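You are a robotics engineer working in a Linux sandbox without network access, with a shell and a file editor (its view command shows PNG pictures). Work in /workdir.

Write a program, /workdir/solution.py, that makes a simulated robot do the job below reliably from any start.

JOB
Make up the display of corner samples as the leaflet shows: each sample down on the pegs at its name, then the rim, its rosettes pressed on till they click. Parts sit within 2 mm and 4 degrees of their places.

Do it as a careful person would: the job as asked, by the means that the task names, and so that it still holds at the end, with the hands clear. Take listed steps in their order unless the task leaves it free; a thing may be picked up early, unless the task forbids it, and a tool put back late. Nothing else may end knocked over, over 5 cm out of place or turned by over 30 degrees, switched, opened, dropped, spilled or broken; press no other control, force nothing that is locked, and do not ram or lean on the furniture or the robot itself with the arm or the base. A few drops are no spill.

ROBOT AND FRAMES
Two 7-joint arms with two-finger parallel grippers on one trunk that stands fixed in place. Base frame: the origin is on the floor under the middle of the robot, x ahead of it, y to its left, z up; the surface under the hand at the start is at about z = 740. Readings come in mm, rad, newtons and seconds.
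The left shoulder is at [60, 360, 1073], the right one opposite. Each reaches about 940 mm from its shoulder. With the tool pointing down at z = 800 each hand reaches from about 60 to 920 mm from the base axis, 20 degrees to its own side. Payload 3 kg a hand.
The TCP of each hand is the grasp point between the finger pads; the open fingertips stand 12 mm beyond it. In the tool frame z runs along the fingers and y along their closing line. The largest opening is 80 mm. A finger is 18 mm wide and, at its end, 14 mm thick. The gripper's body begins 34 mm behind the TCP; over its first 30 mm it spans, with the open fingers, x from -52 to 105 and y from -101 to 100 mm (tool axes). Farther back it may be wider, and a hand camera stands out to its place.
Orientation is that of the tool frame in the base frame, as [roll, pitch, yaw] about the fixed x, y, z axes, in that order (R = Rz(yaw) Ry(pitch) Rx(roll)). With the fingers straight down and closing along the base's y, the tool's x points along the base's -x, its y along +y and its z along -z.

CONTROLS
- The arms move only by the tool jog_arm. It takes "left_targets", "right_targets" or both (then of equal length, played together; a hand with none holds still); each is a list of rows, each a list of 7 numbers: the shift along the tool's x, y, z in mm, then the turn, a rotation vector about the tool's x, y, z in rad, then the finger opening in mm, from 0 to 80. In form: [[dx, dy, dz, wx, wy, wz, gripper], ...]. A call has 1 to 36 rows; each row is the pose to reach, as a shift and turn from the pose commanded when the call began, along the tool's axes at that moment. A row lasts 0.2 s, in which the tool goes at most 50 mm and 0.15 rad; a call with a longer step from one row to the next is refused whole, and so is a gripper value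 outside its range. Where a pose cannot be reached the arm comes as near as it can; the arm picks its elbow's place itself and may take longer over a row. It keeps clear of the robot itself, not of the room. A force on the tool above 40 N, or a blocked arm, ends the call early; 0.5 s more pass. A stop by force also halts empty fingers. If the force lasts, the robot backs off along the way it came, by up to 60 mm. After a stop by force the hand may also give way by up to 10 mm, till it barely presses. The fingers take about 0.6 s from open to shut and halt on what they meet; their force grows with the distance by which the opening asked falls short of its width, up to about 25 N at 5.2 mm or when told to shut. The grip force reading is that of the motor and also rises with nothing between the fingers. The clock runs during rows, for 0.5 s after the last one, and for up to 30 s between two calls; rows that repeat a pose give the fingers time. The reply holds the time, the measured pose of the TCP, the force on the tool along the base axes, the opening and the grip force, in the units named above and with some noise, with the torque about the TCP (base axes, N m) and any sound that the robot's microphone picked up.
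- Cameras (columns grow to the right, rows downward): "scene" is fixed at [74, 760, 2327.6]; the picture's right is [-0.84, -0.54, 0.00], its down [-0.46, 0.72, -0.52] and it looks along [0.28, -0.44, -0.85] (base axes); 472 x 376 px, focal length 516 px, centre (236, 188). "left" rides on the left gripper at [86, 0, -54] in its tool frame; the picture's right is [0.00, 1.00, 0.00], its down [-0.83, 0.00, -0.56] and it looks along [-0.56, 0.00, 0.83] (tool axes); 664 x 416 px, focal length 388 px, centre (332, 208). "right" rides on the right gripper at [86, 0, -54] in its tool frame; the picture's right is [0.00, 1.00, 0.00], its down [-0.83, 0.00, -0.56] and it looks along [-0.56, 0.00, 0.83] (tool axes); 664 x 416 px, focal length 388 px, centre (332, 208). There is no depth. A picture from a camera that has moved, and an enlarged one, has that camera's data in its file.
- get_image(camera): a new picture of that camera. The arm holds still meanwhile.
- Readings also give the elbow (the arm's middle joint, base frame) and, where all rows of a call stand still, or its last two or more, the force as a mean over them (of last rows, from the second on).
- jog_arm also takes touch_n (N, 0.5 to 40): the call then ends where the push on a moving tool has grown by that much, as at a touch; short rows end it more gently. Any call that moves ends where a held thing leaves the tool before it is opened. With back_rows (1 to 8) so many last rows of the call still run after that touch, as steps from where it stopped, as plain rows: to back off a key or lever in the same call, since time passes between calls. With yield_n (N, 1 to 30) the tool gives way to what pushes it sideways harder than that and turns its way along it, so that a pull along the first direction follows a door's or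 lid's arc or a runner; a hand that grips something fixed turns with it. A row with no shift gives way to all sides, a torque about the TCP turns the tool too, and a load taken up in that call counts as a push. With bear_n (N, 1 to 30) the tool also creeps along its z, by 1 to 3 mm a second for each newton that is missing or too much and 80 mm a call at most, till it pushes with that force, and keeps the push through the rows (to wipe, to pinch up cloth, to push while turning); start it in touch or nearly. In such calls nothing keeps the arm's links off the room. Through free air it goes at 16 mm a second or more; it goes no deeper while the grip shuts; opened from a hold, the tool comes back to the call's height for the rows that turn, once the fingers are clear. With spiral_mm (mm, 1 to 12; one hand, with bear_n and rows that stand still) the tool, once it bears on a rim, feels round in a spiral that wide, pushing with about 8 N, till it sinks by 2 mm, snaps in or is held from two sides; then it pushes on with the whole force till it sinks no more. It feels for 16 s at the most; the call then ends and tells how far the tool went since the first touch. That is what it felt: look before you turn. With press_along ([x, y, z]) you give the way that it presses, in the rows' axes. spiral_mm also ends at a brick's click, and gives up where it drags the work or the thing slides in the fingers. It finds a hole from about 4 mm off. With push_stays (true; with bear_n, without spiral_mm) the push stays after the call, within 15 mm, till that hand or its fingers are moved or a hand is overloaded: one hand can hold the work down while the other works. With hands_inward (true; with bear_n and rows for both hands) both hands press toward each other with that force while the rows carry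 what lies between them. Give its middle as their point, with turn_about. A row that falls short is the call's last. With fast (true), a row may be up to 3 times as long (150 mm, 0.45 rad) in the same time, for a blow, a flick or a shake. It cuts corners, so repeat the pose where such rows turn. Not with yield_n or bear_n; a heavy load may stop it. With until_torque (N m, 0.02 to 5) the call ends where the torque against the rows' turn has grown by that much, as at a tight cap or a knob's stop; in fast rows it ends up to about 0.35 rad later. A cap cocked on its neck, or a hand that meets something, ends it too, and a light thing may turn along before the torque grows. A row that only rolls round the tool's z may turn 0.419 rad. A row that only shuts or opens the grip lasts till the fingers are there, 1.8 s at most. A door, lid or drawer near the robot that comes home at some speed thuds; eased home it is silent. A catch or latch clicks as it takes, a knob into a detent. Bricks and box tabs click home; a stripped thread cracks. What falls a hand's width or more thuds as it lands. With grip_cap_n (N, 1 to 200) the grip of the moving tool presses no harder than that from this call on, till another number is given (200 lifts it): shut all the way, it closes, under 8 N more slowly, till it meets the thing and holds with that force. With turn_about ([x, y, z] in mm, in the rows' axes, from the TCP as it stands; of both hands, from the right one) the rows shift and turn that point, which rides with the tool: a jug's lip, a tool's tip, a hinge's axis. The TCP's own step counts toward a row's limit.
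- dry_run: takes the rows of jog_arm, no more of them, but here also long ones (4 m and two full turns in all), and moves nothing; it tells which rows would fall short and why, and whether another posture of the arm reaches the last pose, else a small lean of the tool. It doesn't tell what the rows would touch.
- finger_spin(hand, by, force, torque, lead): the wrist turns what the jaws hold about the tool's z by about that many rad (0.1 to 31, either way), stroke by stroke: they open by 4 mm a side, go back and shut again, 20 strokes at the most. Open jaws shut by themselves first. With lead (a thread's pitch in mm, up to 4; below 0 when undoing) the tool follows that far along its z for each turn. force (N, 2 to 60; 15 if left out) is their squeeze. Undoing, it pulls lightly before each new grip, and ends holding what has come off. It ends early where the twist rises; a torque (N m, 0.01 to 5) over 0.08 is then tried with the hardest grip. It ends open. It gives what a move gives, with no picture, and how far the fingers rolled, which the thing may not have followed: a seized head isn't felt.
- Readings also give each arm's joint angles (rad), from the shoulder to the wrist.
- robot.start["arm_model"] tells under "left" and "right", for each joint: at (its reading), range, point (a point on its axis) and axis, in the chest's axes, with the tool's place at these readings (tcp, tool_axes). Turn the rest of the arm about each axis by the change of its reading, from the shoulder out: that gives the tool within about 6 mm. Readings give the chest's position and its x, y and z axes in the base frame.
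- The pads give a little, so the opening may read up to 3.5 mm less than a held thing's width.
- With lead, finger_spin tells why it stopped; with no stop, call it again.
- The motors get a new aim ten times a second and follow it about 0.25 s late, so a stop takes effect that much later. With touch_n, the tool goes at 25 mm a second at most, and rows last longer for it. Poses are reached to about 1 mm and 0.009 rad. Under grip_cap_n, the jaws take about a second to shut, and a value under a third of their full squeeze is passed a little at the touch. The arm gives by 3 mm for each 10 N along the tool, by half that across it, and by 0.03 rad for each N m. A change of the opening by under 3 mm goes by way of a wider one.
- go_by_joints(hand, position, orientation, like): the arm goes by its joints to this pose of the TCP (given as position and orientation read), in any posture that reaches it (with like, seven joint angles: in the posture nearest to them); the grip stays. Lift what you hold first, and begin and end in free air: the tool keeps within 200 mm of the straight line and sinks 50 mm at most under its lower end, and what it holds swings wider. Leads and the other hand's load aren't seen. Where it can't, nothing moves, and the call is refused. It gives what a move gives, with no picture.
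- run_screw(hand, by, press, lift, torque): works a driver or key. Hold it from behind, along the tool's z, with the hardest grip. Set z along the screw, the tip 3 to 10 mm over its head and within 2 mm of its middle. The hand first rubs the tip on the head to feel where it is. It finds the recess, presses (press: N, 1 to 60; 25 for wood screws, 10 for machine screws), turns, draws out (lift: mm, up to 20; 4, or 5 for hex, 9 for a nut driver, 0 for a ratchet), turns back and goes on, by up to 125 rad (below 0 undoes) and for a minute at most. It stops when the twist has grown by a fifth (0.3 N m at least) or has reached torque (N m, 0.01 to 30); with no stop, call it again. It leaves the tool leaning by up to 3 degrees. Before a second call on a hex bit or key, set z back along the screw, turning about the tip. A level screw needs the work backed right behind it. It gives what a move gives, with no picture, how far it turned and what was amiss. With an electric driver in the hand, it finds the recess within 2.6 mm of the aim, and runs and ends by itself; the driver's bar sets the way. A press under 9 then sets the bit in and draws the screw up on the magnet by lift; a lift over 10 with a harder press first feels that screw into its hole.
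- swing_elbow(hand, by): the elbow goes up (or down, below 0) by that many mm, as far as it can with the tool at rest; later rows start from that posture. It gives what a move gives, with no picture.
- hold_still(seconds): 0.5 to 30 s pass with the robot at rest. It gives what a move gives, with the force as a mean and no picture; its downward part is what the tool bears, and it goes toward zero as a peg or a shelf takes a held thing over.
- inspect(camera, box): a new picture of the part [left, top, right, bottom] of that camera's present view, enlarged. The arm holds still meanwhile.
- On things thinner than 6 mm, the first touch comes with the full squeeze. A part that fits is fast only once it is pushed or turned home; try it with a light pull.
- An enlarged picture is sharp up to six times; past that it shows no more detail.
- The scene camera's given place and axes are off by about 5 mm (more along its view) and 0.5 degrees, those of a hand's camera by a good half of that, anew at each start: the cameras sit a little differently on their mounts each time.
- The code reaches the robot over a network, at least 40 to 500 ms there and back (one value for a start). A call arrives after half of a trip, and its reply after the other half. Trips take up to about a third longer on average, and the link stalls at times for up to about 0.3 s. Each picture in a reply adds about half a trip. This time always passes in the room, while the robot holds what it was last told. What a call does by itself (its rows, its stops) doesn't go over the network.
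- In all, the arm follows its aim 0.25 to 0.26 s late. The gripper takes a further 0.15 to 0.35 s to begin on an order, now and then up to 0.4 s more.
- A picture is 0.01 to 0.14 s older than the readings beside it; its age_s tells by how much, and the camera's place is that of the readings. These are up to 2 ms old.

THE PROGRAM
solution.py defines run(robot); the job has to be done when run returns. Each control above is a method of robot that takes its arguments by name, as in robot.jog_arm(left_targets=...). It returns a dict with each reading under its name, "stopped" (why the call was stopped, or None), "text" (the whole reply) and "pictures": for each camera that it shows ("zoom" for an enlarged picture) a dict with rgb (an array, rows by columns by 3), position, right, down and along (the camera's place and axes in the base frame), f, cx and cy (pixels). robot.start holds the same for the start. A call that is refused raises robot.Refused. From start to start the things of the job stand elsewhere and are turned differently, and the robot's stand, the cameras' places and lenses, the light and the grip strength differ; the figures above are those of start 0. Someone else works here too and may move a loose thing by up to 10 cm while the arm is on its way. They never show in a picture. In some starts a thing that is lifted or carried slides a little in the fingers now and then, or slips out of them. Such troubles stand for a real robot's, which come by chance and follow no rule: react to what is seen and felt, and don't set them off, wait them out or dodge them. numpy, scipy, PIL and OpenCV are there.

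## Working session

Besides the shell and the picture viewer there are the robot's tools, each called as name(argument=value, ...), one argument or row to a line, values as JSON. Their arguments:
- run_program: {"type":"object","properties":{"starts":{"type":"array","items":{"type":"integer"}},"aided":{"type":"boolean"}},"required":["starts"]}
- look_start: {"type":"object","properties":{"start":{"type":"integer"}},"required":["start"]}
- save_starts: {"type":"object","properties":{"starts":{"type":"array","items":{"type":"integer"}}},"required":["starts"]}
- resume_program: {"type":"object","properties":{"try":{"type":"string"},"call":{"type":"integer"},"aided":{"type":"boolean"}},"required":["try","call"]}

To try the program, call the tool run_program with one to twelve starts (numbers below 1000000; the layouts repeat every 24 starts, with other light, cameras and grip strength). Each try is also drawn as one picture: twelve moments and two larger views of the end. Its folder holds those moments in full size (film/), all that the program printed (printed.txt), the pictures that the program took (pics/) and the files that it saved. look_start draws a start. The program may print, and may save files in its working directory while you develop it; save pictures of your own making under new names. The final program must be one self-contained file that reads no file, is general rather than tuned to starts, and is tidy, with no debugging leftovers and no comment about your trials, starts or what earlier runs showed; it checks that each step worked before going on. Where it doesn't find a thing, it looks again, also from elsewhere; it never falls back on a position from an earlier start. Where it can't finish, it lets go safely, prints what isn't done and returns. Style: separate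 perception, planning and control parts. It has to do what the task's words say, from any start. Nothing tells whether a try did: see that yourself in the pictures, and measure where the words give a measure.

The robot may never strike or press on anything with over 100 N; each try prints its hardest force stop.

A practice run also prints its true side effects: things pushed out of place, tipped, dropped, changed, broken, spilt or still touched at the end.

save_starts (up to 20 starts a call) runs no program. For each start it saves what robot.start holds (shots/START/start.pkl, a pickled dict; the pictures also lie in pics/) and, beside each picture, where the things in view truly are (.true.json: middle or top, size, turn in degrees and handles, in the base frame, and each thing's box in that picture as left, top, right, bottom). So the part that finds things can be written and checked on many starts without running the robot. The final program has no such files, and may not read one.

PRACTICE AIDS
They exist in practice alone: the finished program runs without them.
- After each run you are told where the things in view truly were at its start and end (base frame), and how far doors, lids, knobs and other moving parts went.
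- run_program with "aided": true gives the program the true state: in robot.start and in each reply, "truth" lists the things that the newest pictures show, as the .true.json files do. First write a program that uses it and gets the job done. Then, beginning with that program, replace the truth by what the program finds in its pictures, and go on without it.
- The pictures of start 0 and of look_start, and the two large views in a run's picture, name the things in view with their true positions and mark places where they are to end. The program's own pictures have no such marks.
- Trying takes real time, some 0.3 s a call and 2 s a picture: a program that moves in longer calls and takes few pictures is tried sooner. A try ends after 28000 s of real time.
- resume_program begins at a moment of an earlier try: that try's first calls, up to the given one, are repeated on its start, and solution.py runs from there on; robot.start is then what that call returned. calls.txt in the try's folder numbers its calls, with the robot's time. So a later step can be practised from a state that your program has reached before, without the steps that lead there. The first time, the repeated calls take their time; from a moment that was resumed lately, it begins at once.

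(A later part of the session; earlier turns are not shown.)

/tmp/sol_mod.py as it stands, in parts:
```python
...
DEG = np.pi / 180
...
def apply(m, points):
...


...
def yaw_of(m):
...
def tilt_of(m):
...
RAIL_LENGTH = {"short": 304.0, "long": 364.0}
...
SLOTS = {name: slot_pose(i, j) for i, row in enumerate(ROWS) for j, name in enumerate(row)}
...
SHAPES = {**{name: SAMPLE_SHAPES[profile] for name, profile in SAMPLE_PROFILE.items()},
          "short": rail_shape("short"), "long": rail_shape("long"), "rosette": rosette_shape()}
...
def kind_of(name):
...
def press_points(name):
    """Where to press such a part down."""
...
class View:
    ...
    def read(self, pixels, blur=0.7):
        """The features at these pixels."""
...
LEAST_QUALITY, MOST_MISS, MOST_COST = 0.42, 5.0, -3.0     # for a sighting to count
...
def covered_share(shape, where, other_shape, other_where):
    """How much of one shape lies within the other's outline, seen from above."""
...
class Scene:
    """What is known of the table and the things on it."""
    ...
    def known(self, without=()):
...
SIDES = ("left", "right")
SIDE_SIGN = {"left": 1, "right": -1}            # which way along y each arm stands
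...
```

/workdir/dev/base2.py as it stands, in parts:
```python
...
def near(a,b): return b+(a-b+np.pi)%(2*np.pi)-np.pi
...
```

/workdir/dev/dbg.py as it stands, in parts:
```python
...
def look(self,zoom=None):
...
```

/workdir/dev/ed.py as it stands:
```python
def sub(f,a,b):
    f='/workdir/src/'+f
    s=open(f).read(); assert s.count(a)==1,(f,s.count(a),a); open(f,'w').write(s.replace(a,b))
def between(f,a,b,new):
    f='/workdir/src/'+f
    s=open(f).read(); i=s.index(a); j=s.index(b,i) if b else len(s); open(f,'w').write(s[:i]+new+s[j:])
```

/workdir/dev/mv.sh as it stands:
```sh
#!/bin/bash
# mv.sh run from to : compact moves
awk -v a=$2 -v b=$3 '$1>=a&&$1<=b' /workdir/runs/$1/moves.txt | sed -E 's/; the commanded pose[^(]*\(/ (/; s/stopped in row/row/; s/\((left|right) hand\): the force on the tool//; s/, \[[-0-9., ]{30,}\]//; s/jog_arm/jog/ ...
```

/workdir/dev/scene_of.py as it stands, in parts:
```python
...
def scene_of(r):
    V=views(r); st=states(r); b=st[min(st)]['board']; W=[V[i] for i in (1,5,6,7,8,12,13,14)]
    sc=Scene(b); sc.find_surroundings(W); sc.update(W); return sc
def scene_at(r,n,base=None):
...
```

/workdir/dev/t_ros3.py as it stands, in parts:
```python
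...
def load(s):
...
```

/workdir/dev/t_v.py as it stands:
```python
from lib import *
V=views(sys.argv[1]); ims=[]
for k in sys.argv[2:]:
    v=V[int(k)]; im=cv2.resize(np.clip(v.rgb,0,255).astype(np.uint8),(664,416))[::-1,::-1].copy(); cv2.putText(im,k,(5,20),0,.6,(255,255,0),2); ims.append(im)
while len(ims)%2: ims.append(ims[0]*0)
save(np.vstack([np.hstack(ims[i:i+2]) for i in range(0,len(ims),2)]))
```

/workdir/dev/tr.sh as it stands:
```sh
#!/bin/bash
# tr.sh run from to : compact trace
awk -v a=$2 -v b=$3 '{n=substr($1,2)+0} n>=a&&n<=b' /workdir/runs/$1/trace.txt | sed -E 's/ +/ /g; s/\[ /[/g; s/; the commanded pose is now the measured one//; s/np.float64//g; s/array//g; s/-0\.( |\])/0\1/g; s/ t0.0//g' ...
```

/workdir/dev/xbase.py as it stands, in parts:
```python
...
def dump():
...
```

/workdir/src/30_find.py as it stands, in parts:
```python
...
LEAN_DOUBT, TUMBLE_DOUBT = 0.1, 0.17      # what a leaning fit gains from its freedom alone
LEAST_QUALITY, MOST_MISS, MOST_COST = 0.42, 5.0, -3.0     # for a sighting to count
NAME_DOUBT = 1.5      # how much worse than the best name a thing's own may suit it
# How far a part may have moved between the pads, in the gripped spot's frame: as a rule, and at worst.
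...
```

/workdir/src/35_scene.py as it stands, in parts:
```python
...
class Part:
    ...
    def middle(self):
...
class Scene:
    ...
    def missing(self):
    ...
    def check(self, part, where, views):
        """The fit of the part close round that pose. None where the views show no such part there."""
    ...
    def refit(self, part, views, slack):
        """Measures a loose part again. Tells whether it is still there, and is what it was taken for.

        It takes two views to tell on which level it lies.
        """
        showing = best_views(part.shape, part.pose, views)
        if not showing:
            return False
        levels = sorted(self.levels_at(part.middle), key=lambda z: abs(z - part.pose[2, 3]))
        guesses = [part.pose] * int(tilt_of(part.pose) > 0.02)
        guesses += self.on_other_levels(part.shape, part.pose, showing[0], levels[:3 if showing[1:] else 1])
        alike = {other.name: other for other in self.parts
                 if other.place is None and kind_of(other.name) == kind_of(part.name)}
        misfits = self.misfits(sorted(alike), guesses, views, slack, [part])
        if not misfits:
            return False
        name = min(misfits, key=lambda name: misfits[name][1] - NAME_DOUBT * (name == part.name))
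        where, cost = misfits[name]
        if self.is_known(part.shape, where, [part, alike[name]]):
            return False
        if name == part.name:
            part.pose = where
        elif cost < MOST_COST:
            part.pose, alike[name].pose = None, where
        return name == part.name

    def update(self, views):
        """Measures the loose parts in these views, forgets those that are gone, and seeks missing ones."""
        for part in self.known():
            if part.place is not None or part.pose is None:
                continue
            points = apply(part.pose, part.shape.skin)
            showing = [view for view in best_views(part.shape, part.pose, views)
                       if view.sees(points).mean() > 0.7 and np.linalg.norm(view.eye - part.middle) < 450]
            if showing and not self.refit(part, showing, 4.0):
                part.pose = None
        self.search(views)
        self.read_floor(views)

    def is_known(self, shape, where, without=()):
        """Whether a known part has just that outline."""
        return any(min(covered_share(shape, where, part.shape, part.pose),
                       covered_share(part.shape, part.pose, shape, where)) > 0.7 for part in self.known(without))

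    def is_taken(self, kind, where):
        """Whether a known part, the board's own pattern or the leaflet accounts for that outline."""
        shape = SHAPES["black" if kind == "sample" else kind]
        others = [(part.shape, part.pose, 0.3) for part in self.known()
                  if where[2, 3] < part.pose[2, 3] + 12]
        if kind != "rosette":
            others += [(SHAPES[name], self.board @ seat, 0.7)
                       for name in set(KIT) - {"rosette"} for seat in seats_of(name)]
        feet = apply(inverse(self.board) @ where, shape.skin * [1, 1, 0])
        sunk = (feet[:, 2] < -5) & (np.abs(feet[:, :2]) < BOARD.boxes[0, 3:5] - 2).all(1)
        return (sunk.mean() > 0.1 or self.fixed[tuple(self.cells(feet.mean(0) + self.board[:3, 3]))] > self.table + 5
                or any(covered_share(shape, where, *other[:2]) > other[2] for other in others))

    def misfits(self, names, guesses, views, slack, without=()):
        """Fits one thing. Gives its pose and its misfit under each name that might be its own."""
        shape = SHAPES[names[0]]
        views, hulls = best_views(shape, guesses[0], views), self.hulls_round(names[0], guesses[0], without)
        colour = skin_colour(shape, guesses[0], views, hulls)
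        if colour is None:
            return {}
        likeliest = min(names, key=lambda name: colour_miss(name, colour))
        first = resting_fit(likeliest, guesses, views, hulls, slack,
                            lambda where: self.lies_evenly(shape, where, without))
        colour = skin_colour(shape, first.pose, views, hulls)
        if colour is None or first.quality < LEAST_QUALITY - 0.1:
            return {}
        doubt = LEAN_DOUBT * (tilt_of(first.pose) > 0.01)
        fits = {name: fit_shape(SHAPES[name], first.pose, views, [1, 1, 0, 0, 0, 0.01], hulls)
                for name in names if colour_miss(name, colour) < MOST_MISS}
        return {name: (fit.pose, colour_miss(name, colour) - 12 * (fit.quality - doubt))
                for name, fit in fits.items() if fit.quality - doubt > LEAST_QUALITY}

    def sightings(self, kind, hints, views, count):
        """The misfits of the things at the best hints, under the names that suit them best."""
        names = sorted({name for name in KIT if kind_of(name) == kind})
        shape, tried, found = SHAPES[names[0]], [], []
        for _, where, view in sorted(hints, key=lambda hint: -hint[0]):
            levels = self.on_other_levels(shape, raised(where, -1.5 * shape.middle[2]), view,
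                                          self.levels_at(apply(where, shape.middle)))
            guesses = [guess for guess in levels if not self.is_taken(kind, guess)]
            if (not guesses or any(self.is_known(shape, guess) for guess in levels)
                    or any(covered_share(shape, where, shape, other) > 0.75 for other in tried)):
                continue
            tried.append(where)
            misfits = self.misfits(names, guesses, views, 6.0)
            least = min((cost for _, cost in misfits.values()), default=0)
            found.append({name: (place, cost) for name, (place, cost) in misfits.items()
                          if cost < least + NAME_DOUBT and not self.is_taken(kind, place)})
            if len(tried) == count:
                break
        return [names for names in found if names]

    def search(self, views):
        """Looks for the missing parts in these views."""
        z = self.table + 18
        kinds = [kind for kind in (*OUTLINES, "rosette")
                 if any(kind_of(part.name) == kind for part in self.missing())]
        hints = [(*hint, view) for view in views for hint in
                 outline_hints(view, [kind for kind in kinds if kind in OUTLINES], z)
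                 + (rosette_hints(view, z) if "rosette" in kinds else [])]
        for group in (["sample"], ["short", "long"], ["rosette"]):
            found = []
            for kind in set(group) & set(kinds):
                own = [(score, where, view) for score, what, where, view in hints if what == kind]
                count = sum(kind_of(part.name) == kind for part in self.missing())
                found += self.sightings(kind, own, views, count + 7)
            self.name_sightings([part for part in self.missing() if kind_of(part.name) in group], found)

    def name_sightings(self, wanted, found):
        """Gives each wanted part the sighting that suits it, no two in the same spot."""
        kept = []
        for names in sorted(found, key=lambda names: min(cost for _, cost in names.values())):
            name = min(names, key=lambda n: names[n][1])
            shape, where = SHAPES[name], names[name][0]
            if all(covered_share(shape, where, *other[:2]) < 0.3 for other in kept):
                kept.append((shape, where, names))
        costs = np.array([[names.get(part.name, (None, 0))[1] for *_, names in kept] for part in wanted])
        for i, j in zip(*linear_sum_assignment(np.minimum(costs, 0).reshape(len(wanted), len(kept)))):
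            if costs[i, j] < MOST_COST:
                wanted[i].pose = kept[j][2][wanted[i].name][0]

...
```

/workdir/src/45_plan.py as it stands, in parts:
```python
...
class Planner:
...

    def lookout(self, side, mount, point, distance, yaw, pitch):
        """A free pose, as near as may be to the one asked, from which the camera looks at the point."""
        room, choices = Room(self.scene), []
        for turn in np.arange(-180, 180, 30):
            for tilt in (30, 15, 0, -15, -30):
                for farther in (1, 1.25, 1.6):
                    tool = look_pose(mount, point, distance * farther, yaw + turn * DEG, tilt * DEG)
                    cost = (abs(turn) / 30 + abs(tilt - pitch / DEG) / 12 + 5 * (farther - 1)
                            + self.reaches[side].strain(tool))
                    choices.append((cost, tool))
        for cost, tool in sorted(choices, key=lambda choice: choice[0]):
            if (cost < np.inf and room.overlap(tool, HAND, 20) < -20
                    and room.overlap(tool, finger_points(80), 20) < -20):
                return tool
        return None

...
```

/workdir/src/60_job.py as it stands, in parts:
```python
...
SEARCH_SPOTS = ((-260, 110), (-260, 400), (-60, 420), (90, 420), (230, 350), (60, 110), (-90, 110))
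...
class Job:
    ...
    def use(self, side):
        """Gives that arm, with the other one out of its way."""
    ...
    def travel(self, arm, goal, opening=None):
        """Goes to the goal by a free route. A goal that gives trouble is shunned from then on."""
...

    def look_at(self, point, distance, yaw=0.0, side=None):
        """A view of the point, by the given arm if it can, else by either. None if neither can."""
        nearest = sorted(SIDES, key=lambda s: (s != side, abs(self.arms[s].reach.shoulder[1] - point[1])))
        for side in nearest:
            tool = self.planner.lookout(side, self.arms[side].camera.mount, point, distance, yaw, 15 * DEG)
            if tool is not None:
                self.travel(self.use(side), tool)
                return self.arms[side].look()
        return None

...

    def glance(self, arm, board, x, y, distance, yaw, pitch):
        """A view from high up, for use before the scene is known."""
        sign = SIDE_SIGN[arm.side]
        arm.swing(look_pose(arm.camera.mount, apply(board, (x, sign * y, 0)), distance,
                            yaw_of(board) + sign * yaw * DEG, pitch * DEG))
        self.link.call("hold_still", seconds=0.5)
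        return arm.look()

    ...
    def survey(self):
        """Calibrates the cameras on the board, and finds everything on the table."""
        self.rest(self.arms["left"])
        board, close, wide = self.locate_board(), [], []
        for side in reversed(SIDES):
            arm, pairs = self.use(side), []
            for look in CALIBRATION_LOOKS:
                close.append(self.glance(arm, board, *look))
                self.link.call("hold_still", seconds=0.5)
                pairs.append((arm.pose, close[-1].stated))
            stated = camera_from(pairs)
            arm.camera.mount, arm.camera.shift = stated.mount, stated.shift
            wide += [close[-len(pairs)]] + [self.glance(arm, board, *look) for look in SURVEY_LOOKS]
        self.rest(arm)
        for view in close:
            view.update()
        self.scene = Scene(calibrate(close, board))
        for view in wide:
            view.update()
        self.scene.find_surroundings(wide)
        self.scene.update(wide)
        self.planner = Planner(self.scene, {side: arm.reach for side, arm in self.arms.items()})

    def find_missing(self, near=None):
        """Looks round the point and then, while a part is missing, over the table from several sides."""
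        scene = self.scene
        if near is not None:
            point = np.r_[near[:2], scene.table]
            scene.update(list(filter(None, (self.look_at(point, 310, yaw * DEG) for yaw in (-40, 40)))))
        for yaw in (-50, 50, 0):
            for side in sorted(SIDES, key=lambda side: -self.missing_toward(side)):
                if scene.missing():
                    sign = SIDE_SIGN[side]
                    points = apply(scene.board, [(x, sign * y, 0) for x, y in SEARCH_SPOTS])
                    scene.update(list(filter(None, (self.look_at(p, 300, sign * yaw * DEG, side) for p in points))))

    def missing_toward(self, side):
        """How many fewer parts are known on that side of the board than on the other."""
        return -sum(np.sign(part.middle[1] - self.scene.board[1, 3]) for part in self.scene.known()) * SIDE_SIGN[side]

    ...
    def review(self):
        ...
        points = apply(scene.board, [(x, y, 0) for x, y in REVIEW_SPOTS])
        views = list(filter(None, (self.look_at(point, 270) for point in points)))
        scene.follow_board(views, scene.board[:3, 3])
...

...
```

```bash
cd /workdir; dev/tr.sh 039_start49 56 400 200 | grep -v "inhand\|board \|lowered\|sits\|took gap" | grep -n "walnut\|RECOVER\|find_missing\|END" | cut -c1-220
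```

```text
10:[113] RECOVER the orange sample is not where it was
16:[117] find_missing (([609.2, -346.2, 759.9]),) [] -> [] pic 32
25:[164] refit walnut True [-0.3 -0.6 0. ] r[0. 0 -0.1] q0.86 pics [42]
26:[164] MOVE walnut left [720.8 233.8 750.9] y134.6 spot [9. 70.] lean 0 open 34 off [0. 0.] c0.0 spare100 -> None [342.7 54.7 739.9] y135.0 t 329.8
35:[215] RECOVER the white sample is not where it was
36:[219] refit walnut False q0.61 pics [55, 56]
40:[219] find_missing (([801.1, -356.2, 759.9]),) ['white'] -> [('white', '[830.4 -345.5 750.9] y135.1')] pic 57
45:[257] refit walnut True [23. 0.6 4.9] r[4.2 1.4 -0.2] q0.59 pics [65]
46:[261] refit walnut False q0.27 pics [66, 67]
47:[261] RECOVER the walnut sample is not where it was
48:[265] refit walnut False q0.24 pics [68, 69]
51:[265] find_missing (([796.1, -218.6, 768.2]),) [] -> [] pic 70
52:[267] refit walnut True [23. -3.4 0 ] r[0. 0 0.] q0.55 pics [70]
53:[271] refit walnut False q0.27 pics [71, 72]
54:[271] RECOVER the walnut sample is not where it was
55:[275] refit walnut False q0.24 pics [73, 74]
58:[275] find_missing (([796. , -218.2, 763.4]),) [] -> [] pic 75
59:[277] refit walnut True [23.2 -2.6 5.2] r[3.1 -0.1 -0.3] q0.59 pics [75]
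60:[281] refit walnut False q0.30 pics [76, 77]
61:[281] RECOVER the walnut sample is not where it was
62:[285] refit walnut False q0.23 pics [78, 79]
65:[285] find_missing (([796.1, -217.3, 768.5]),) [] -> [] pic 80
66:[287] refit walnut True [23.3 -2.8 5.4] r[2.5 -0.4 -0.2] q0.58 pics [80]
67:[291] refit walnut False q0.27 pics [81, 82]
68:[291] RECOVER the walnut sample is not where it was
69:[295] refit walnut False q0.25 pics [84, 83]
72:[295] find_missing (([796.3, -217.6, 768.7]),) [] -> [] pic 85
73:[297] refit walnut True [23.6 -2.8 5.4] r[3.1 -0.8 -0.3] q0.60 pics [85]
74:[301] refit walnut False q0.27 pics [86, 87]
75:[301] RECOVER the walnut sample is not where it was
76:[305] refit walnut False q0.26 pics [88, 89]
79:[305] find_missing (([796.6, -217.4, 768.8]),) [] -> [] pic 90
80:[307] refit walnut True [23.5 -2.7 5.7] r[2.9 -1.6 -0.3] q0.55 pics [90]
81:[311] refit walnut False q0.27 pics [91, 92]
82:[311] RECOVER the walnut sample is not where it was
83:[315] refit walnut False q0.29 pics [93, 94]
86:[315] find_missing (([796.5, -217.2, 769. ]),) [] -> [] pic 95
87:[319] refit walnut True [-1.6 -10.8 -7. ] r[0 0 0.] q0.46 pics [95, 96]
88:[319] RECOVER there is no way to take the walnut sample
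89:[323] refit walnut True [-0.7 -1.3 7. ] r[0 0 0.6] q0.56 pics [98, 97]
91:[323] find_missing (([717.2, -26.7, 770.4]),) [] -> [] pic 99
92:[326] refit walnut True [-3.7 6.7 0. ] r[0. 0. -0.4] q0.50 pics [99]
93:[330] refit walnut True [-1.8 2.2 6. ] r[0 0 0.3] q0.43 pics [100, 101]
94:[333] refit walnut False q0.37 pics [102, 100, 101]
95:[333] RECOVER the walnut sample is not where it was
96:[337] refit walnut True [5.2 -8.7 -6. ] r[0 0 0.2] q0.52 pics [104, 103]
98:[337] find_missing (([711. , -19.1, 783.4]),) [] -> [] pic 105
99:[340] refit walnut True [-3.5 6.9 0 ] r[0. 0. -0.4] q0.53 pics [105]
100:[344] refit walnut True [-0.8 2.7 6. ] r[0 0 0.2] q0.43 pics [106, 107]
101:[347] refit walnut False q0.37 pics [108, 106, 107]
102:[347] RECOVER the walnut sample is not where it was
103:[351] refit walnut True [8.4 -5.7 -6. ] r[0 0 -0.3] q0.47 pics [110, 109]
105:[351] find_missing (([712. , -18.1, 783.4]),) [] -> [] pic 111
106:[354] refit walnut False q0.73 pics [111]
107:[354] RECOVER the end
108:[355] END real 714 in calls 489 cpu 165
```

View /workdir/runs/039_start49/film.png

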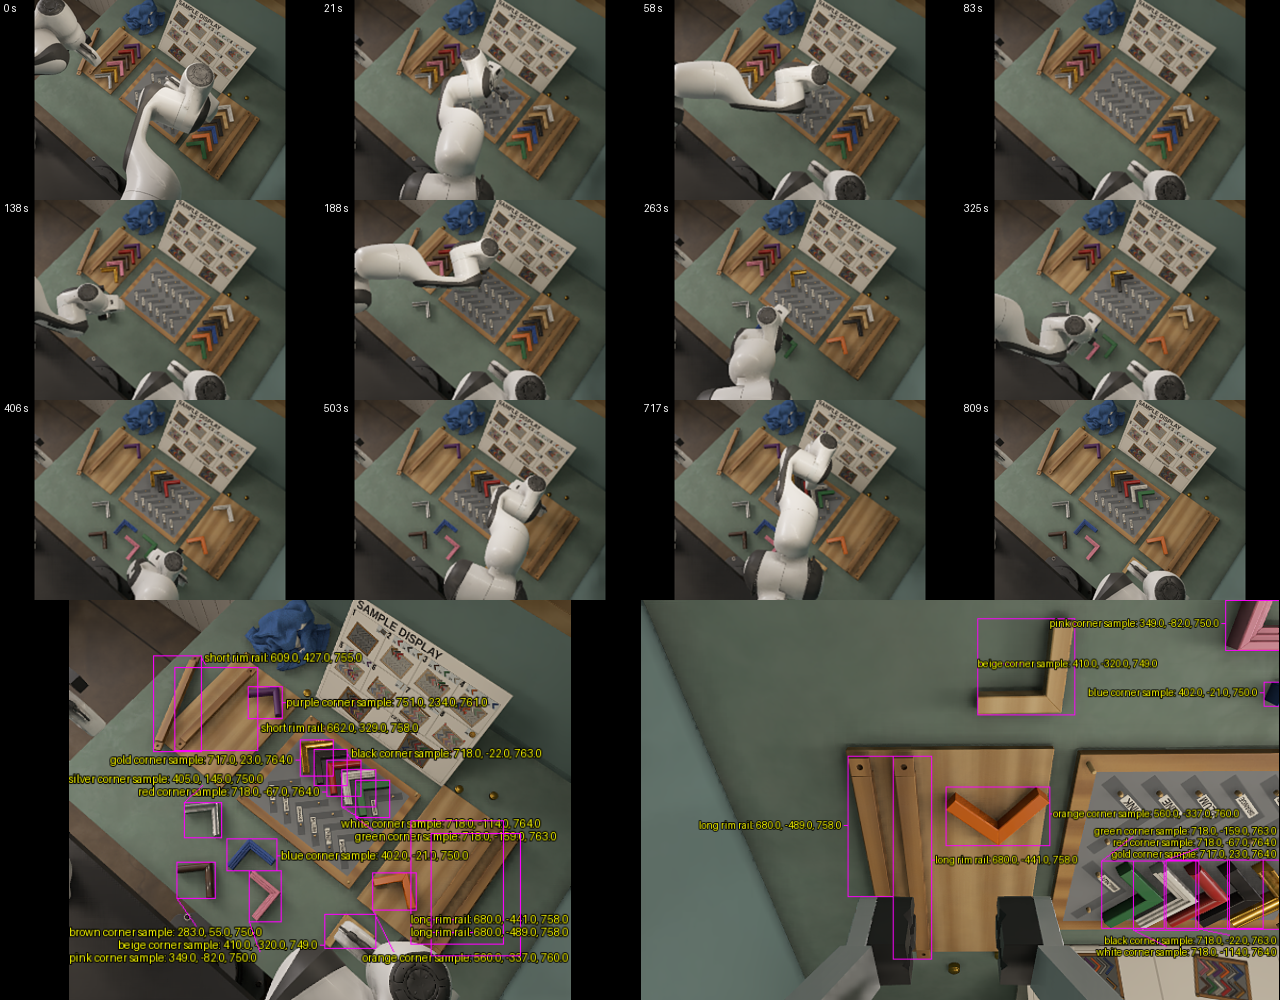

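```bash
cd /workdir; dev/tr.sh 039_start49 208 219 200; cat > dev/t_cost.py <<'EOF'
from scene_of import *
_n=Scene.name_sightings; OUT={}; FALSE=[]
def ns(self,wanted,found):
    _n(self,wanted,found)
    for p in wanted:
        for names in found:
            if p.name in names and names[p.name][0] is p.pose: OUT.setdefault(kind_of(p.name),[]).append((round(float(names[p.name][1]),1),p.name,round(tilt_of(p.pose)/DEG)))
    for names in found:
        n=min(names,key=lambda n:names[n][1]); w,c=names[n]
        if not any(covered_share(SHAPES[n],w,p.shape,p.pose)>.3 for p in self.known()): FALSE.append((round(float(c),1),n))
Scene.name_sightings=ns
for r in sys.argv[1:]:
    OUT.clear(); FALSE.clear(); sc=scene_of(r); pickle.dump(sc,open(f'/tmp/sc_{r}.pkl','wb'))
    print(r,{k:sorted(v)[::-1][:2] for k,v in OUT.items()},'false',sorted(FALSE)[:3],flush=True)
EOF
(dev/py t_cost.py 039_start49 039_start48 039_start57 039_start68 022_start10 023_start13 > /tmp/a.txt 2>&1 & sleep 2; dev/py t_cost.py 038_start40 038_start42 033_start27 033_start35 033_start41 023_start14 > /tmp/b.txt 2>&1; wait); cat /tmp/a.txt /tmp/b.txt | tr -d "'"
```

```text
[211] refit white True [10.3 -10.5 0. ] r[0. 0 0] q0.51 pics [52]
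[215] refit white False q0.50 pics [53, 54]
[215] RECOVER the white sample is not where it was
[219] refit walnut False q0.61 pics [55, 56]
[219] refit long True [0.8 0.6 0. ] r[0. 0. -0.1] q0.66 pics [55]
[219] refit rosette True [0.8 -0.7 0 ] r[0. 0 0] q0.60 pics [56]
[219] refit rosette True [0.4 -0.1 0. ] r[0. 0 0] q0.62 pics [55, 56]
[219] find_missing (([801.1, -356.2, 759.9]),) ['white'] -> [('white', '[830.4 -345.5 750.9] y135.1')] pic 57
039_start49 {sample: [(-6.6, white, 0), (-7.0, silver, 0)], short: [(-6.9, short, 0), (-7.7, short, 0)], long: [(-7.9, long, 0), (-8.4, long, 0)], rosette: [(-5.9, rosette, 58), (-6.4, rosette, 0)]} false []
039_start48 {sample: [(-6.7, silver, 0), (-7.1, white, 0)], short: [(-7.6, short, 0), (-8.2, short, 0)], long: [(-8.2, long, 0), (-8.7, long, 0)], rosette: [(-7.2, rosette, 0), (-7.5, rosette, 52)]} false [(-4.6, short)]
039_start57 {sample: [(-5.4, silver, 0), (-6.1, pink, 0)], short: [(-6.2, short, 0), (-7.1, short, 0)], long: [(-8.3, long, 0), (-9.1, long, 0)], rosette: [(-6.3, rosette, 0), (-7.0, rosette, 40)]} false [(-4.2, short), (-2.9, rosette)]
039_start68 {sample: [(-7.1, silver, 0), (-7.7, white, 0)], short: [(-8.2, short, 0), (-8.4, short, 32)], long: [(-8.1, long, 0), (-9.0, long, 0)], rosette: [(-6.9, rosette, 0), (-7.0, rosette, 0)]} false [(-4.6, long)]
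022_start10 {sample: [(-6.8, silver, 0), (-7.0, white, 0)], short: [(-7.1, short, 0), (-9.0, short, 0)], long: [(-7.9, long, 8), (-8.2, long, 0)], rosette: [(-7.2, rosette, 0), (-7.2, rosette, 0)]} false []
023_start13 {sample: [(-7.0, white, 0), (-7.2, silver, 0)], short: [(-8.0, short, 0), (-9.5, short, 0)], long: [(-7.4, long, 0), (-9.1, long, 0)], rosette: [(-6.6, rosette, 0), (-7.6, rosette, 0)]} false [(-3.6, rosette)]
038_start40 {sample: [(-6.1, white, 0), (-6.7, orange, 0)], short: [(-8.1, short, 0), (-9.4, short, 0)], long: [(-7.0, long, 0), (-7.5, long, 32)], rosette: [(-5.7, rosette, 0), (-5.9, rosette, 0)]} false []
038_start42 {sample: [(-6.2, silver, 0), (-7.3, gold, 0)], short: [(-6.7, short, 0), (-7.2, short, 0)], long: [(-7.9, long, 0), (-8.9, long, 0)], rosette: [(-7.6, rosette, 0), (-7.7, rosette, 0)]} false []
033_start27 {sample: [(-7.0, silver, 0), (-8.0, gold, 0)], short: [(-8.1, short, 0), (-9.8, short, 0)], long: [(-8.4, long, 0), (-9.4, long, 0)], rosette: [(-8.0, rosette, 0), (-8.2, rosette, 0)]} false [(-4.7, long)]
033_start35 {sample: [(-5.2, silver, 0), (-5.8, pink, 0)], short: [(-5.8, short, 0), (-7.0, short, 0)], long: [(-8.3, long, 0), (-9.1, long, 0)], rosette: [(-6.6, rosette, 0), (-6.9, rosette, 0)]} false [(-3.8, long), (-3.6, short), (-2.6, rosette)]
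033_start41 {sample: [(-6.2, white, 0), (-7.1, pine, 0)], short: [(-8.0, short, 7), (-8.3, short, 0)], long: [(-7.6, long, 0), (-8.5, long, 0)], rosette: [(-6.1, rosette, 0), (-6.8, rosette, 0)]} false []
023_start14 {sample: [(-7.2, white, 0), (-7.4, orange, 0)], short: [(-7.9, short, 0), (-8.6, short, 5)], long: [(-8.3, long, 0), (-8.6, long, 0)], rosette: [(-7.0, rosette, 0), (-8.5, rosette, 0)]} false [(-4.7, short)]
```

```bash
cd /workdir; cat > /tmp/e7.py <<'EOF'
from ed import *
sub('30_find.py','''LEAST_QUALITY, MOST_MISS, MOST_COST = 0.42, 5.0, -3.0     # for a sighting to count
''','''LEAST_QUALITY, MOST_MISS = 0.42, 5.0      # of its edges and its colour, for a sighting to count
CLEAR, FAINT = -5.0, -3.0                 # misfits; grain and shade can give a faint sighting
''')
sub('35_scene.py','elif cost < MOST_COST:','elif cost < CLEAR:')
sub('35_scene.py','def update(self, views):','def update(self, views, most_misfit=CLEAR):')
sub('35_scene.py','        self.search(views)\n','        self.search(views, most_misfit)\n')
sub('35_scene.py','def search(self, views):','def search(self, views, most_misfit):')
sub('35_scene.py','''            self.name_sightings([part for part in self.missing() if kind_of(part.name) in group], found)
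''','''            wanted = [part for part in self.missing() if kind_of(part.name) in group]
            self.name_sightings(wanted, found, most_misfit)
''')
sub('35_scene.py','def name_sightings(self, wanted, found):','def name_sightings(self, wanted, found, most_misfit):')
sub('35_scene.py','if costs[i, j] < MOST_COST:','if costs[i, j] < most_misfit:')
sub('60_job.py','self.scene.update(wide)','self.scene.update(wide, FAINT)')
between('60_job.py','    def find_missing(','    def missing_toward(','''    def find_missing(self, near=None):
        """Looks round the point and then, while a part is missing, over the table from several sides."""
        scene = self.scene
        if near is not None:
            point = np.r_[near[:2], scene.table]
            scene.update(self.look_at([(point, -40 * DEG), (point, 40 * DEG)], 310))
        for yaw, most_misfit in ((-50, CLEAR), (50, CLEAR), (0, FAINT)):
            for side in sorted(SIDES, key=lambda side: -self.missing_toward(side)):
                if scene.missing():
                    sign = SIDE_SIGN[side]
                    points = apply(scene.board, [(x, sign * y, 0) for x, y in SEARCH_SPOTS])
                    scene.update(self.look_at([(point, sign * yaw * DEG) for point in points], 300, side), most_misfit)

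''')
between('60_job.py','    def look_at(','    def glance(','''    def look_at(self, aims, distance, side=None):
        """Views of the aims, each a point and a yaw: by the given arm if it can, else by the other."""
        views = []
        for point, yaw in aims:
            arms = sorted(self.arms.values(), key=lambda arm: (arm.side != side, abs(arm.reach.shoulder[1] - point[1])))
            for arm in arms:
                tool = self.planner.lookout(arm.side, arm.camera.mount, point, distance, yaw)
                if tool is not None:
                    self.travel(self.use(arm.side), tool)
                    views.append(arm.look())
                    break
        return views

    def study(self, part, side=None, yaw=0.0):
        """Two close views of a part from two sides; of a rail, one of each end."""
        points = [part.middle] * 2
        if part.name in RAIL_LENGTH:
            points = sorted(apply(part.pose, press_points(part.name)), key=self.way_to)
        return self.look_at(zip(points, (yaw + 50 * DEG, yaw - 50 * DEG)), 200, side)

''')
sub('60_job.py','views = list(filter(None, (self.look_at(point, 270) for point in points)))','views = self.look_at([(point, 0.0) for point in points], 270)')
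sub('45_plan.py','def lookout(self, side, mount, point, distance, yaw, pitch):','def lookout(self, side, mount, point, distance, yaw):')
sub('45_plan.py','abs(tilt - pitch / DEG) / 12','abs(tilt - 15) / 12')
EOF
dev/py /tmp/e7.py; grep -n "MOST_COST\|look_at\|lookout" src/*.py dev/dbg.py | cut -c1-140; sed -i 's/sc.update(W); return sc/sc.update(W,FAINT); return sc/' dev/scene_of.py
cat > /tmp/t2.py <<'EOF'
from scene_of import *
r='039_start49'; V=views(r); sc=scene_at(r,215,pickle.load(open(f'/tmp/sc_{r}.pkl','rb')))
def show(t): print(t,[(p.name,None if p.pose is None else (p.middle.round().tolist(),round(yaw_of(p.pose)/DEG))) for p in sc.parts if p.name in ('walnut','white')],flush=True)
_n=Scene.name_sightings
def ns(self,w,found,m):
    if found: print('   ',[{n:(apply(x,SHAPES[n].middle).round().tolist(),round(float(c),1)) for n,(x,c) in f.items()} for f in found])
    _n(self,w,found,m)
Scene.name_sightings=ns
show(0)
for ks in ((55,56),(68,69),(73,74),(93,94),(97,98),(103,104)):
    sc.update([V[k] for k in ks]); show(ks)
EOF
dev/py /tmp/t2.py | cut -c1-300
```

```text
src/45_plan.py:433:    def lookout(self, side, mount, point, distance, yaw):
src/60_job.py:91:    def look_at(self, aims, distance, side=None):
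src/60_job.py:97:                tool = self.planner.lookout(arm.side, arm.camera.mount, point, distance, yaw)
src/60_job.py:109:        return self.look_at(zip(points, (yaw + 50 * DEG, yaw - 50 * DEG)), 200, side)
src/60_job.py:156:            scene.update(self.look_at([(point, -40 * DEG), (point, 40 * DEG)], 310))
src/60_job.py:162:                    scene.update(self.look_at([(point, sign * yaw * DEG) for point in points], 300, side), most_misfit)
src/60_job.py:411:        views = self.look_at([(point, 0.0) for point in points], 270)
0 [('white', None), ('walnut', ([801.0, -345.0, 749.0], 135))]
    [{'walnut': ([773.0, -219.0, 763.0], -4.3)}, {'pink': ([719.0, -159.0, 763.0], -2.3), 'white': ([719.0, -159.0, 763.0], -3.6)}]
(55, 56) [('white', ([791.0, -346.0, 760.0], 135)), ('walnut', None)]
    [{'white': ([719.0, -104.0, 777.0], -5.6)}, {'red': ([719.0, -67.0, 783.0], -6.3)}, {'gold': ([717.0, 25.0, 777.0], -6.9)}, {'walnut': ([773.0, -215.0, 763.0], -3.8)}, {'black': ([719.0, -19.0, 777.0], -2.8), 'silver': ([719.0, -21.0, 777.0], -4.2), 'white': ([719.0, -20.0, 777.0], -3.3)}, {'gre
(68, 69) [('white', ([719.0, -104.0, 777.0], -135)), ('walnut', None)]
    [{'red': ([723.0, -65.0, 777.0], -6.5)}, {'gold': ([716.0, 25.0, 777.0], -6.6)}, {'walnut': ([773.0, -215.0, 763.0], -4.2)}, {'black': ([719.0, -19.0, 777.0], -2.9), 'silver': ([718.0, -21.0, 777.0], -3.9), 'white': ([718.0, -21.0, 777.0], -3.2)}, {'green': ([731.0, -150.0, 763.0], -5.4)}]
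(73, 74) [('white', ([718.0, -104.0, 777.0], -135)), ('walnut', None)]
    [{'red': ([736.0, -79.0, 777.0], -6.5)}, {'gold': ([717.0, 25.0, 777.0], -6.6)}, {'walnut': ([773.0, -215.0, 763.0], -4.0)}, {'walnut': ([719.0, -16.0, 777.0], -6.2)}]
(93, 94) [('white', ([719.0, -104.0, 777.0], -135)), ('walnut', ([719.0, -16.0, 777.0], -135))]
    [{'walnut': ([716.0, -63.0, 777.0], -4.1)}, {'red': ([711.0, -58.0, 777.0], -3.5), 'walnut': ([711.0, -58.0, 777.0], -3.4)}, {'walnut': ([717.0, -65.0, 777.0], -4.2)}, {'walnut': ([717.0, -66.0, 770.0], -3.4)}]
(97, 98) [('white', None), ('walnut', ([717.0, -27.0, 772.0], -135))]
    [{'walnut': ([716.0, -64.0, 777.0], -4.5)}, {'walnut': ([716.0, -64.0, 777.0], -4.6)}, {'black': ([713.0, -74.0, 763.0], -4.1)}]
(103, 104) [('white', None), ('walnut', ([717.0, -27.0, 772.0], -135))]
```

```bash
cd /workdir; cat > /tmp/e8.py <<'EOF'
from ed import *
between('35_scene.py','    def is_known(self','    def is_taken(self','''    def in_line(self, name, where, share, without=()):
        """The known parts of the same make that lie in line with that pose, and cover this share of it."""
        make = SLOTS if name in SLOTS else RAIL_LENGTH if name in RAIL_LENGTH else ()
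        return [part for part in self.known(without) if part.name in make
                and abs(np.sin(yaw_of(where) - yaw_of(part.pose))) < 0.25
                and covered_share(SHAPES[name], where, part.shape, part.pose) > share]

    def is_echo(self, name, where, views, without):
        """Whether the views show a known part so clearly there that no other can lie on it."""
        fits = (self.check(part, part.pose, views) for part in self.in_line(name, where, 0.15, without))
        return any(fit and fit.quality > 0.55 for fit in fits)

''')
sub('35_scene.py','''        if self.is_known(part.shape, where, [part, alike[name]]):
            return False
''','')
sub('35_scene.py','''        if colour is None or first.quality < LEAST_QUALITY - 0.1:
            return {}
''','''        if colour is None or first.quality < LEAST_QUALITY - 0.1 or self.is_echo(likeliest, first.pose, views, without):
            return {}
''')
sub('35_scene.py','any(self.is_known(shape, guess) for guess in levels)','any(self.in_line(names[0], guess, 0.55) for guess in levels)')
EOF
dev/py /tmp/e8.py; python3 - <<'EOF'
s=open('/tmp/t2.py').read()
s=s.replace("show(0)\nfor ks in ((55,56),(68,69),(73,74),(93,94),(97,98),(103,104)):\n    sc.update([V[k] for k in ks]); show(ks)","""show(0)
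sc.update([V[55],V[56]]); show(55)
sc=scene_at(r,261,sc)
for ks in ((68,69),(73,74),(78,79),(93,94),(97,98),(103,104),(109,110)):
    t0=time.time(); sc.update([V[k] for k in ks]); show((ks,round(time.time()-t0)))""")
open('/tmp/t2.py','w').write(s)
EOF
dev/py /tmp/t2.py | cut -c1-300
```

```text
0 [('white', None), ('walnut', ([801.0, -345.0, 749.0], 135))]
    [{'walnut': ([773.0, -219.0, 763.0], -4.3)}, {'pink': ([719.0, -159.0, 763.0], -2.3), 'white': ([719.0, -159.0, 763.0], -3.6)}]
55 [('white', ([791.0, -346.0, 760.0], 135)), ('walnut', None)]
    [{'walnut': ([773.0, -215.0, 763.0], -3.8)}, {'gold': ([778.0, 12.0, 785.0], -5.1)}]
((68, 69), 7) [('white', ([718.0, -93.0, 763.0], -135)), ('walnut', None)]
    [{'walnut': ([773.0, -215.0, 763.0], -4.2)}]
((73, 74), 6) [('white', ([718.0, -93.0, 763.0], -135)), ('walnut', None)]
    [{'walnut': ([773.0, -215.0, 763.0], -4.1)}]
((78, 79), 6) [('white', ([718.0, -93.0, 763.0], -135)), ('walnut', None)]
    [{'walnut': ([773.0, -215.0, 763.0], -4.0)}]
((93, 94), 6) [('white', ([718.0, -93.0, 763.0], -135)), ('walnut', None)]
    [{'black': ([716.0, -66.0, 770.0], -4.1), 'walnut': ([717.0, -66.0, 770.0], -4.1)}, {'orange': ([766.0, 84.0, 763.0], -3.5), 'pine': ([766.0, 84.0, 763.0], -4.0), 'walnut': ([768.0, 85.0, 763.0], -3.3)}]
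((97, 98), 7) [('white', ([718.0, -93.0, 763.0], -135)), ('walnut', None)]
    [{'orange': ([766.0, 84.0, 763.0], -3.5), 'pine': ([766.0, 84.0, 763.0], -3.9), 'walnut': ([767.0, 85.0, 763.0], -2.9)}]
((103, 104), 7) [('white', ([718.0, -93.0, 763.0], -135)), ('walnut', None)]
    [{'walnut': ([764.0, -207.0, 770.0], -2.2)}, {'orange': ([762.0, 83.0, 770.0], -3.5), 'pine': ([762.0, 83.0, 770.0], -3.9), 'walnut': ([763.0, 84.0, 770.0], -3.3)}]
((109, 110), 6) [('white', ([718.0, -93.0, 763.0], -135)), ('walnut', None)]
```

```bash
cd /workdir; sed -i 's/CLEAR, FAINT = -5.0, -3.0 /CLEAR, FAINT = -5.5, -4.0 /' src/30_find.py; for r in 48 68 57; do echo == $r; dev/tr.sh 039_start$r 0 2000 230 | grep -B3 "RECOVER\|limit at" | grep -v "^--" | cut -c1-200; tail -1 runs/039_start$r/trace.txt; done; python3 dev/q3.py | grep "^039" | cut -c1-200
```

```text
== 48
[131] MOVE black right [739.9 -345.2 750.5] y135.2 spot [70. 9.] lean 10 open 34 off [0. 0.] c0.4 spare85 -> 0 [720.4 37.5 754. ] y-134.9 t 237.6
[136] inhand True d [0.6 0.1 -0.1] r [-0.05, -0.06, 0.23] [0.92, 0.9] pic 32
[136] took gap 17.9 twist 139 q7 137 elbow [310. -351. 1284.]
[137] RECOVER the black sample slipped out of the fingers
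[146] refit black True [0. -0.2 0 ] r[0. 0. -0.3] q0.76 pics [35, 36]
[149] refit black True [0. 0.1 0 ] r[0 0 0.] q0.76 pics [37, 35, 36]
[149] MOVE black right [759.6 -70.2 765.9] y-161.2 t8.3 spot [70. 9.] lean 5 open 35 off [-0.6 0 ] c0.3 spare42 -> None [344.7 -36.6 739.5] y135.0 t 282.0
[153] RECOVER the black sample slipped out of the fingers
[254] refit white True [-0.2 0.3 0. ] r[0. 0 0] q0.49 pics [62]
[254] MOVE white right [830.3 -345.4 750.5] y135.1 spot [70. 9.] lean 10 open 34 off [0. 0.] c0.4 spare60 -> 0 [720.6 -53.4 754. ] y-134.9 t 487.7
[258] !! 496.2 stopped in row 9 (right hand): the held thing left the tool {}
[258] RECOVER the white sample slipped out of the fingers
[466] refit short True [-0.1 -0.3 0. ] r[0 0 0.] q0.71 pics [117, 118]
[469] refit short True [0 0 0.] r[0. 0. 0] q0.62 pics [119, 117, 118]
[469] MOVE short left [652.5 357.5 750.5] y1.9 spot [0. 0.] lean 0 open 38 off [0. 0.] c0.0 spare95 -> None [454.7 -34.7 739.5] y-90.0 t 866.5
[473] RECOVER the fingers missed a short rail
[601] MOVE rosette left [805.9 267. 750.5] y-0.0 spot [0. 0.] lean 10 open 37 off [0 0.] c0.4 spare51 -> 0 [796.8 104.9 768. ] y179.7 t 1097.6
[605] took gap 20.1 twist -87 q7 -88 elbow [365. 332. 1184.]
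[606] !! 1107.8 stopped (left hand): the held thing left the tool {}
[606] RECOVER a rosette slipped out of the fingers
[751] sits rosette True (('[0. 0 0.] r[0. 0 0]', 0.73), 0.73, [190])
[751] sits rosette True (('[0.6 -0.2 0 ] r[0. 0 0.]', 0.76), 0.76, [188])
[751] sits rosette True (('[0.3 -0.5 0 ] r[0 0 0]', 0.59), 0.59, [187])
[751] RECOVER the end
[752] END real 1202 in calls 977 cpu 166
== 68
[454] refit short True [0.3 -0.5 0 ] r[0 0 -0.1] q0.83 pics [105, 106]
[457] refit short True [0. 0. 0.] r[0 0 0.] q0.83 pics [107, 105, 106]
[457] MOVE short right [436.2 112.5 739.7] y-90.1 spot [-65.5 0. ] lean 0 open 38 off [0. 0] c0.9 spare84 -> 1 [646.9 -182.3 754.2] y-0.8 t 836.2
[460] RECOVER the hand met something beside a short rail
[528] press [510.1 130.7 768.2] 2.7
[532] !! 980.4 None {'the right tool went since the first touch': [-1.7, 0.6, 0.1]}
[532] feel_in [-1.7 0.8 0. ] None
[533] !! 993.4 stopped in row 4 (right hand): the force on the tool passed its limit at 40 N (the readings are from after the stop) {'the right tool went since the first touch': [3.7, 2.6, 0.5]}
[533] feel_in [3.8 2.1 0.5] the force on the tool passed its limit at 40 N (the reading
[726] sits rosette True (('[0 0. 0] r[0. 0 0]', 0.75), 0.75, [164])
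[726] sits rosette True (('[0.4 -0.2 0 ] r[0. 0 0]', 0.82), 0.82, [163])
[726] sits rosette True (('[0.1 -0.5 0 ] r[0 0 0]', 0.65), 0.65, [162])
[726] RECOVER the end
[727] END real 1274 in calls 1081 cpu 133
== 57
[327] lowered 0.4 F [-0.4 0.3 0.2] xy [0.6 0.2] al (3, 0.75)
[330] sits plum True (('[0.1 0.5 0 ] r[0 0 -0.1]', 0.9), 0.9, [78])
[338] refit pine False q0.13 pics [80, 81]
[338] RECOVER the pine sample is not where it was
[678] sits rosette True (('[0.1 0.4 0 ] r[0 0 0]', 0.75), 0.75, [159])
[678] sits rosette True (('[-0.2 0.6 0. ] r[0. 0 0.]', 0.6), 0.6, [161])
[678] sits rosette True (('[-0.3 0.8 0 ] r[0. 0 0]', 0.64), 0.64, [160])
[678] RECOVER the end
[679] END real 1118 in calls 940 cpu 132
```

```bash
cd /workdir; dev/mv.sh 039_start48 467 476; dev/tr.sh 039_start48 473 490 200; echo; dev/mv.sh 039_start68 456 462; dev/tr.sh 039_start68 460 560 170; dev/py t_v.py 039_start48 119 120 62 121
```

```text
467 865.1 gj ('left' [652.6 357.1 807.6] [-0.6 -0.1 0.1] 0.1) 
468 866.5 jog ('left' [652.7 357.1 807.4] [0.4 -0.3 1.4] 38.0) 
470 868.6 jog ('left' [652.2 357.3 788.5] [0.1 -0.4 0.6] 38.0) 
471 870.8 jog ('left' [652.6 358.0 765.7] [-0.5 -0.4 0.9] 38.0) 
472 872.3 jog ('left' [652.6 358.0 765.8] [0.4 -0.3 0.2] 0.1) 
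473 874.1 jog ('left' [652.5 358.0 765.8] [0.7 0.0 -0.2] 38.2) 
474 876.1 jog ('left' [652.2 357.8 814.6] [-0.2 -0.1 0.6] 38.2) 
475 877.9 gj ('left' [627.4 378.7 958.4] [0.3 0.1 0.5] 38.2) 
[473] RECOVER the fingers missed a short rail
[478] refit short False q0.31 pics [120, 121]
[478] refit rosette True [0.3 0.3 0. ] r[0. 0. 0] q0.75 pics [121, 120]
[478] refit rosette True [0.9 -0.8 0. ] r[0. 0. 0.] q0.77 pics [121]
[478] find_missing (([652.5, 357.5, 757.5]),) [] -> [] pic 122
[482] refit short True [-0.3 0 0 ] r[0. 0 -0.1] q0.70 pics [122, 123]
[484] refit short True [0.1 0 0 ] r[0. 0 0.] q0.70 pics [124, 122, 123]
[484] MOVE short left [637.8 263.8 750.5] y15.3 spot [0. 0.] lean 0 open 38 off [0. 0] c0.0 spare93 -> None [454.7 -34.7 739.5] y-90.0 t 891.8
[489] inhand True d [0 0.2 0.3] r [-0.0, -0.59, 0.23] [0.8, 0.83] pic 125
[489] took gap 21.5 twist -25 q7 -24 elbow [286. 323. 1306.]

456 836.2 jog ('right' [436.4 46.7 796.8] [-0.7 -0.5 -0.4] 38.2) 
458 838.4 jog ('right' [437.5 46.2 777.9] [0.6 -0.4 0.8] 38.2) 
459 839.7 jog ('right' [435.8 47.3 778.1] [-0.5 0.7 -0.8] 38.2) 
460 842.0 jog ('right' [434.0 49.0 755.4] [1.1 -0.4 -0.4] 38.2) 
461 844.4 jog ('right' [435.5 47.9 813.6] [0.1 0.9 -0.3] 38.2) 
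462 847.1 gj ('right' [399.7 -380.5 1060.7] [1.0 0.7 0.7] 38.2) 
[460] RECOVER the hand met something beside a short rail
[466] refit short True [0.4 0.1 0 ] r[0. 0. 0.1] q0.83 pics [109, 108]
[466] find_missing (([436.2, 112.5, 746.7]),) [] -> [] pic 110
[470] refit short True [-0.3 0.2 0. ] r[0 0 0] q0.91 pics [110, 111]
[473] refit short True [0 0. 0.] r[0 0. 0.] q0.91 pics [112, 110, 111]
[473] MOVE short left [436.3 112.8 739.7] y-90.0 spot [-65.5 0. ] lean 0 open 38 off [0. 0] c0.9 spare55 -> 1 [646.9 -182.3 754.2] y-0.8 t 861.6
[478] inhand True d [0 -0.2 -0.1] r [-0.02, 0.08, 0.16] [0.91, 0.44] pic 113
[478] took gap 21.2 twist 63 q7 63 elbow [191. 299. 1366.]
[480] inhand True d [0 0 -0.4] r [-0.01, 0.19, -0.05] [0.87, 0.49] pic 114
[480] board [-0.6 0. ] -2.3 0.72
[483] lowered 0.9 F [-0.3 0. -0.5] xy [-0.2 0.5] al (2, 0.64)
[492] press [536.3 -180.6 768.2] 0.4
[496] press [756.3 -184. 768.2] 0.4
[500] board [0. 0] 0.0 0.62
[500] sits short True (('[-0.5 -0.1 0 ] r[0 0 0.1]', 0.79), 0.79, [115, 116])
[504] refit long True [-0.2 0.5 0 ] r[0 0 -0.1] q0.69 pics [117, 118]
[507] refit long True [0 0. 0.] r[0. 0. 0.] q0.70 pics [119, 117, 118]
[507] MOVE long right [680.7 -449.4 750.7] y178.3 spot [20.5 0. ] lean 0 open 34 off [0. 0.] c1.6 spare100 -> 1 [508. -9.1 754.2] y89.1 t 923.4
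[512] inhand True d [0. -0.1 0 ] r [0.0, 0.02, 0.27] [0.94, 0.94] pic 120
[512] took gap 21.3 twist 7 q7 6 elbow [316. -397. 1273.]
[514] inhand True d [0. 0 0.1] r [-0.0, -0.02, 0.02] [0.98, 0.98] pic 121
[514] board [-0.2 -0.2] -1.0 0.65
[520] lowered 9.4 F [1.2 2. -0.3] xy [-1.7 0.3] al (5, 1.75)
[528] press [510.1 130.7 768.2] 2.7
[532] !! 980.4 None {'the right tool went since the first touch': [-1.7, 0.6, 0.1]}
[532] feel_in [-1.7 0.8 0. ] None
[533] !! 993.4 stopped in row 4 (right hand): the force on the tool passed its limit at 40 N (the readings are from after the stop) {'the right tool went since the first 
[533] feel_in [3.8 2.1 0.5] the force on the tool passed its limit at 40 N (the reading
[534] press [505.4 -149.3 768.2] 14.4
[538] board [0. 0] 0.5 0.68
[538] refit long True [-2.4 0.7 9.6] r[6. 1.8 -0.2] q0.72 pics [122, 123]
[542] press [510. 130.6 768.2] 2.7
[546] !! 1020.2 stopped in row 4 (right hand): it sank and bears again, or is held from two sides {'the right tool went since the first touch': [2.6, 1.6, -13.3]}
[546] feel_in [2.9 1.8 -13.4] it sank and bears again, or is held from two sides; the com
[547] press [505.5 -149.3 768.2] 0.5
[551] board [0. 0] 0.3 0.7
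[551] sits long True (('[0.4 0.3 0 ] r[0. 0. 0.2]', 0.63), 0.63, [124, 125])
[555] refit long True [-0.2 0.4 0 ] r[0. 0. 0] q0.65 pics [126, 127]
[558] refit long True [0 0. 0.] r[0. 0. 0.] q0.66 pics [128, 126, 127]
[558] MOVE long right [681.9 -401.5 750.7] y-1.6 spot [-70.4 0. ] lean 0 open 38 off [0. 0.] c1.0 spare86 -> 0 [789.8 -13.9 754.2] y89.1 t 1040.3
```

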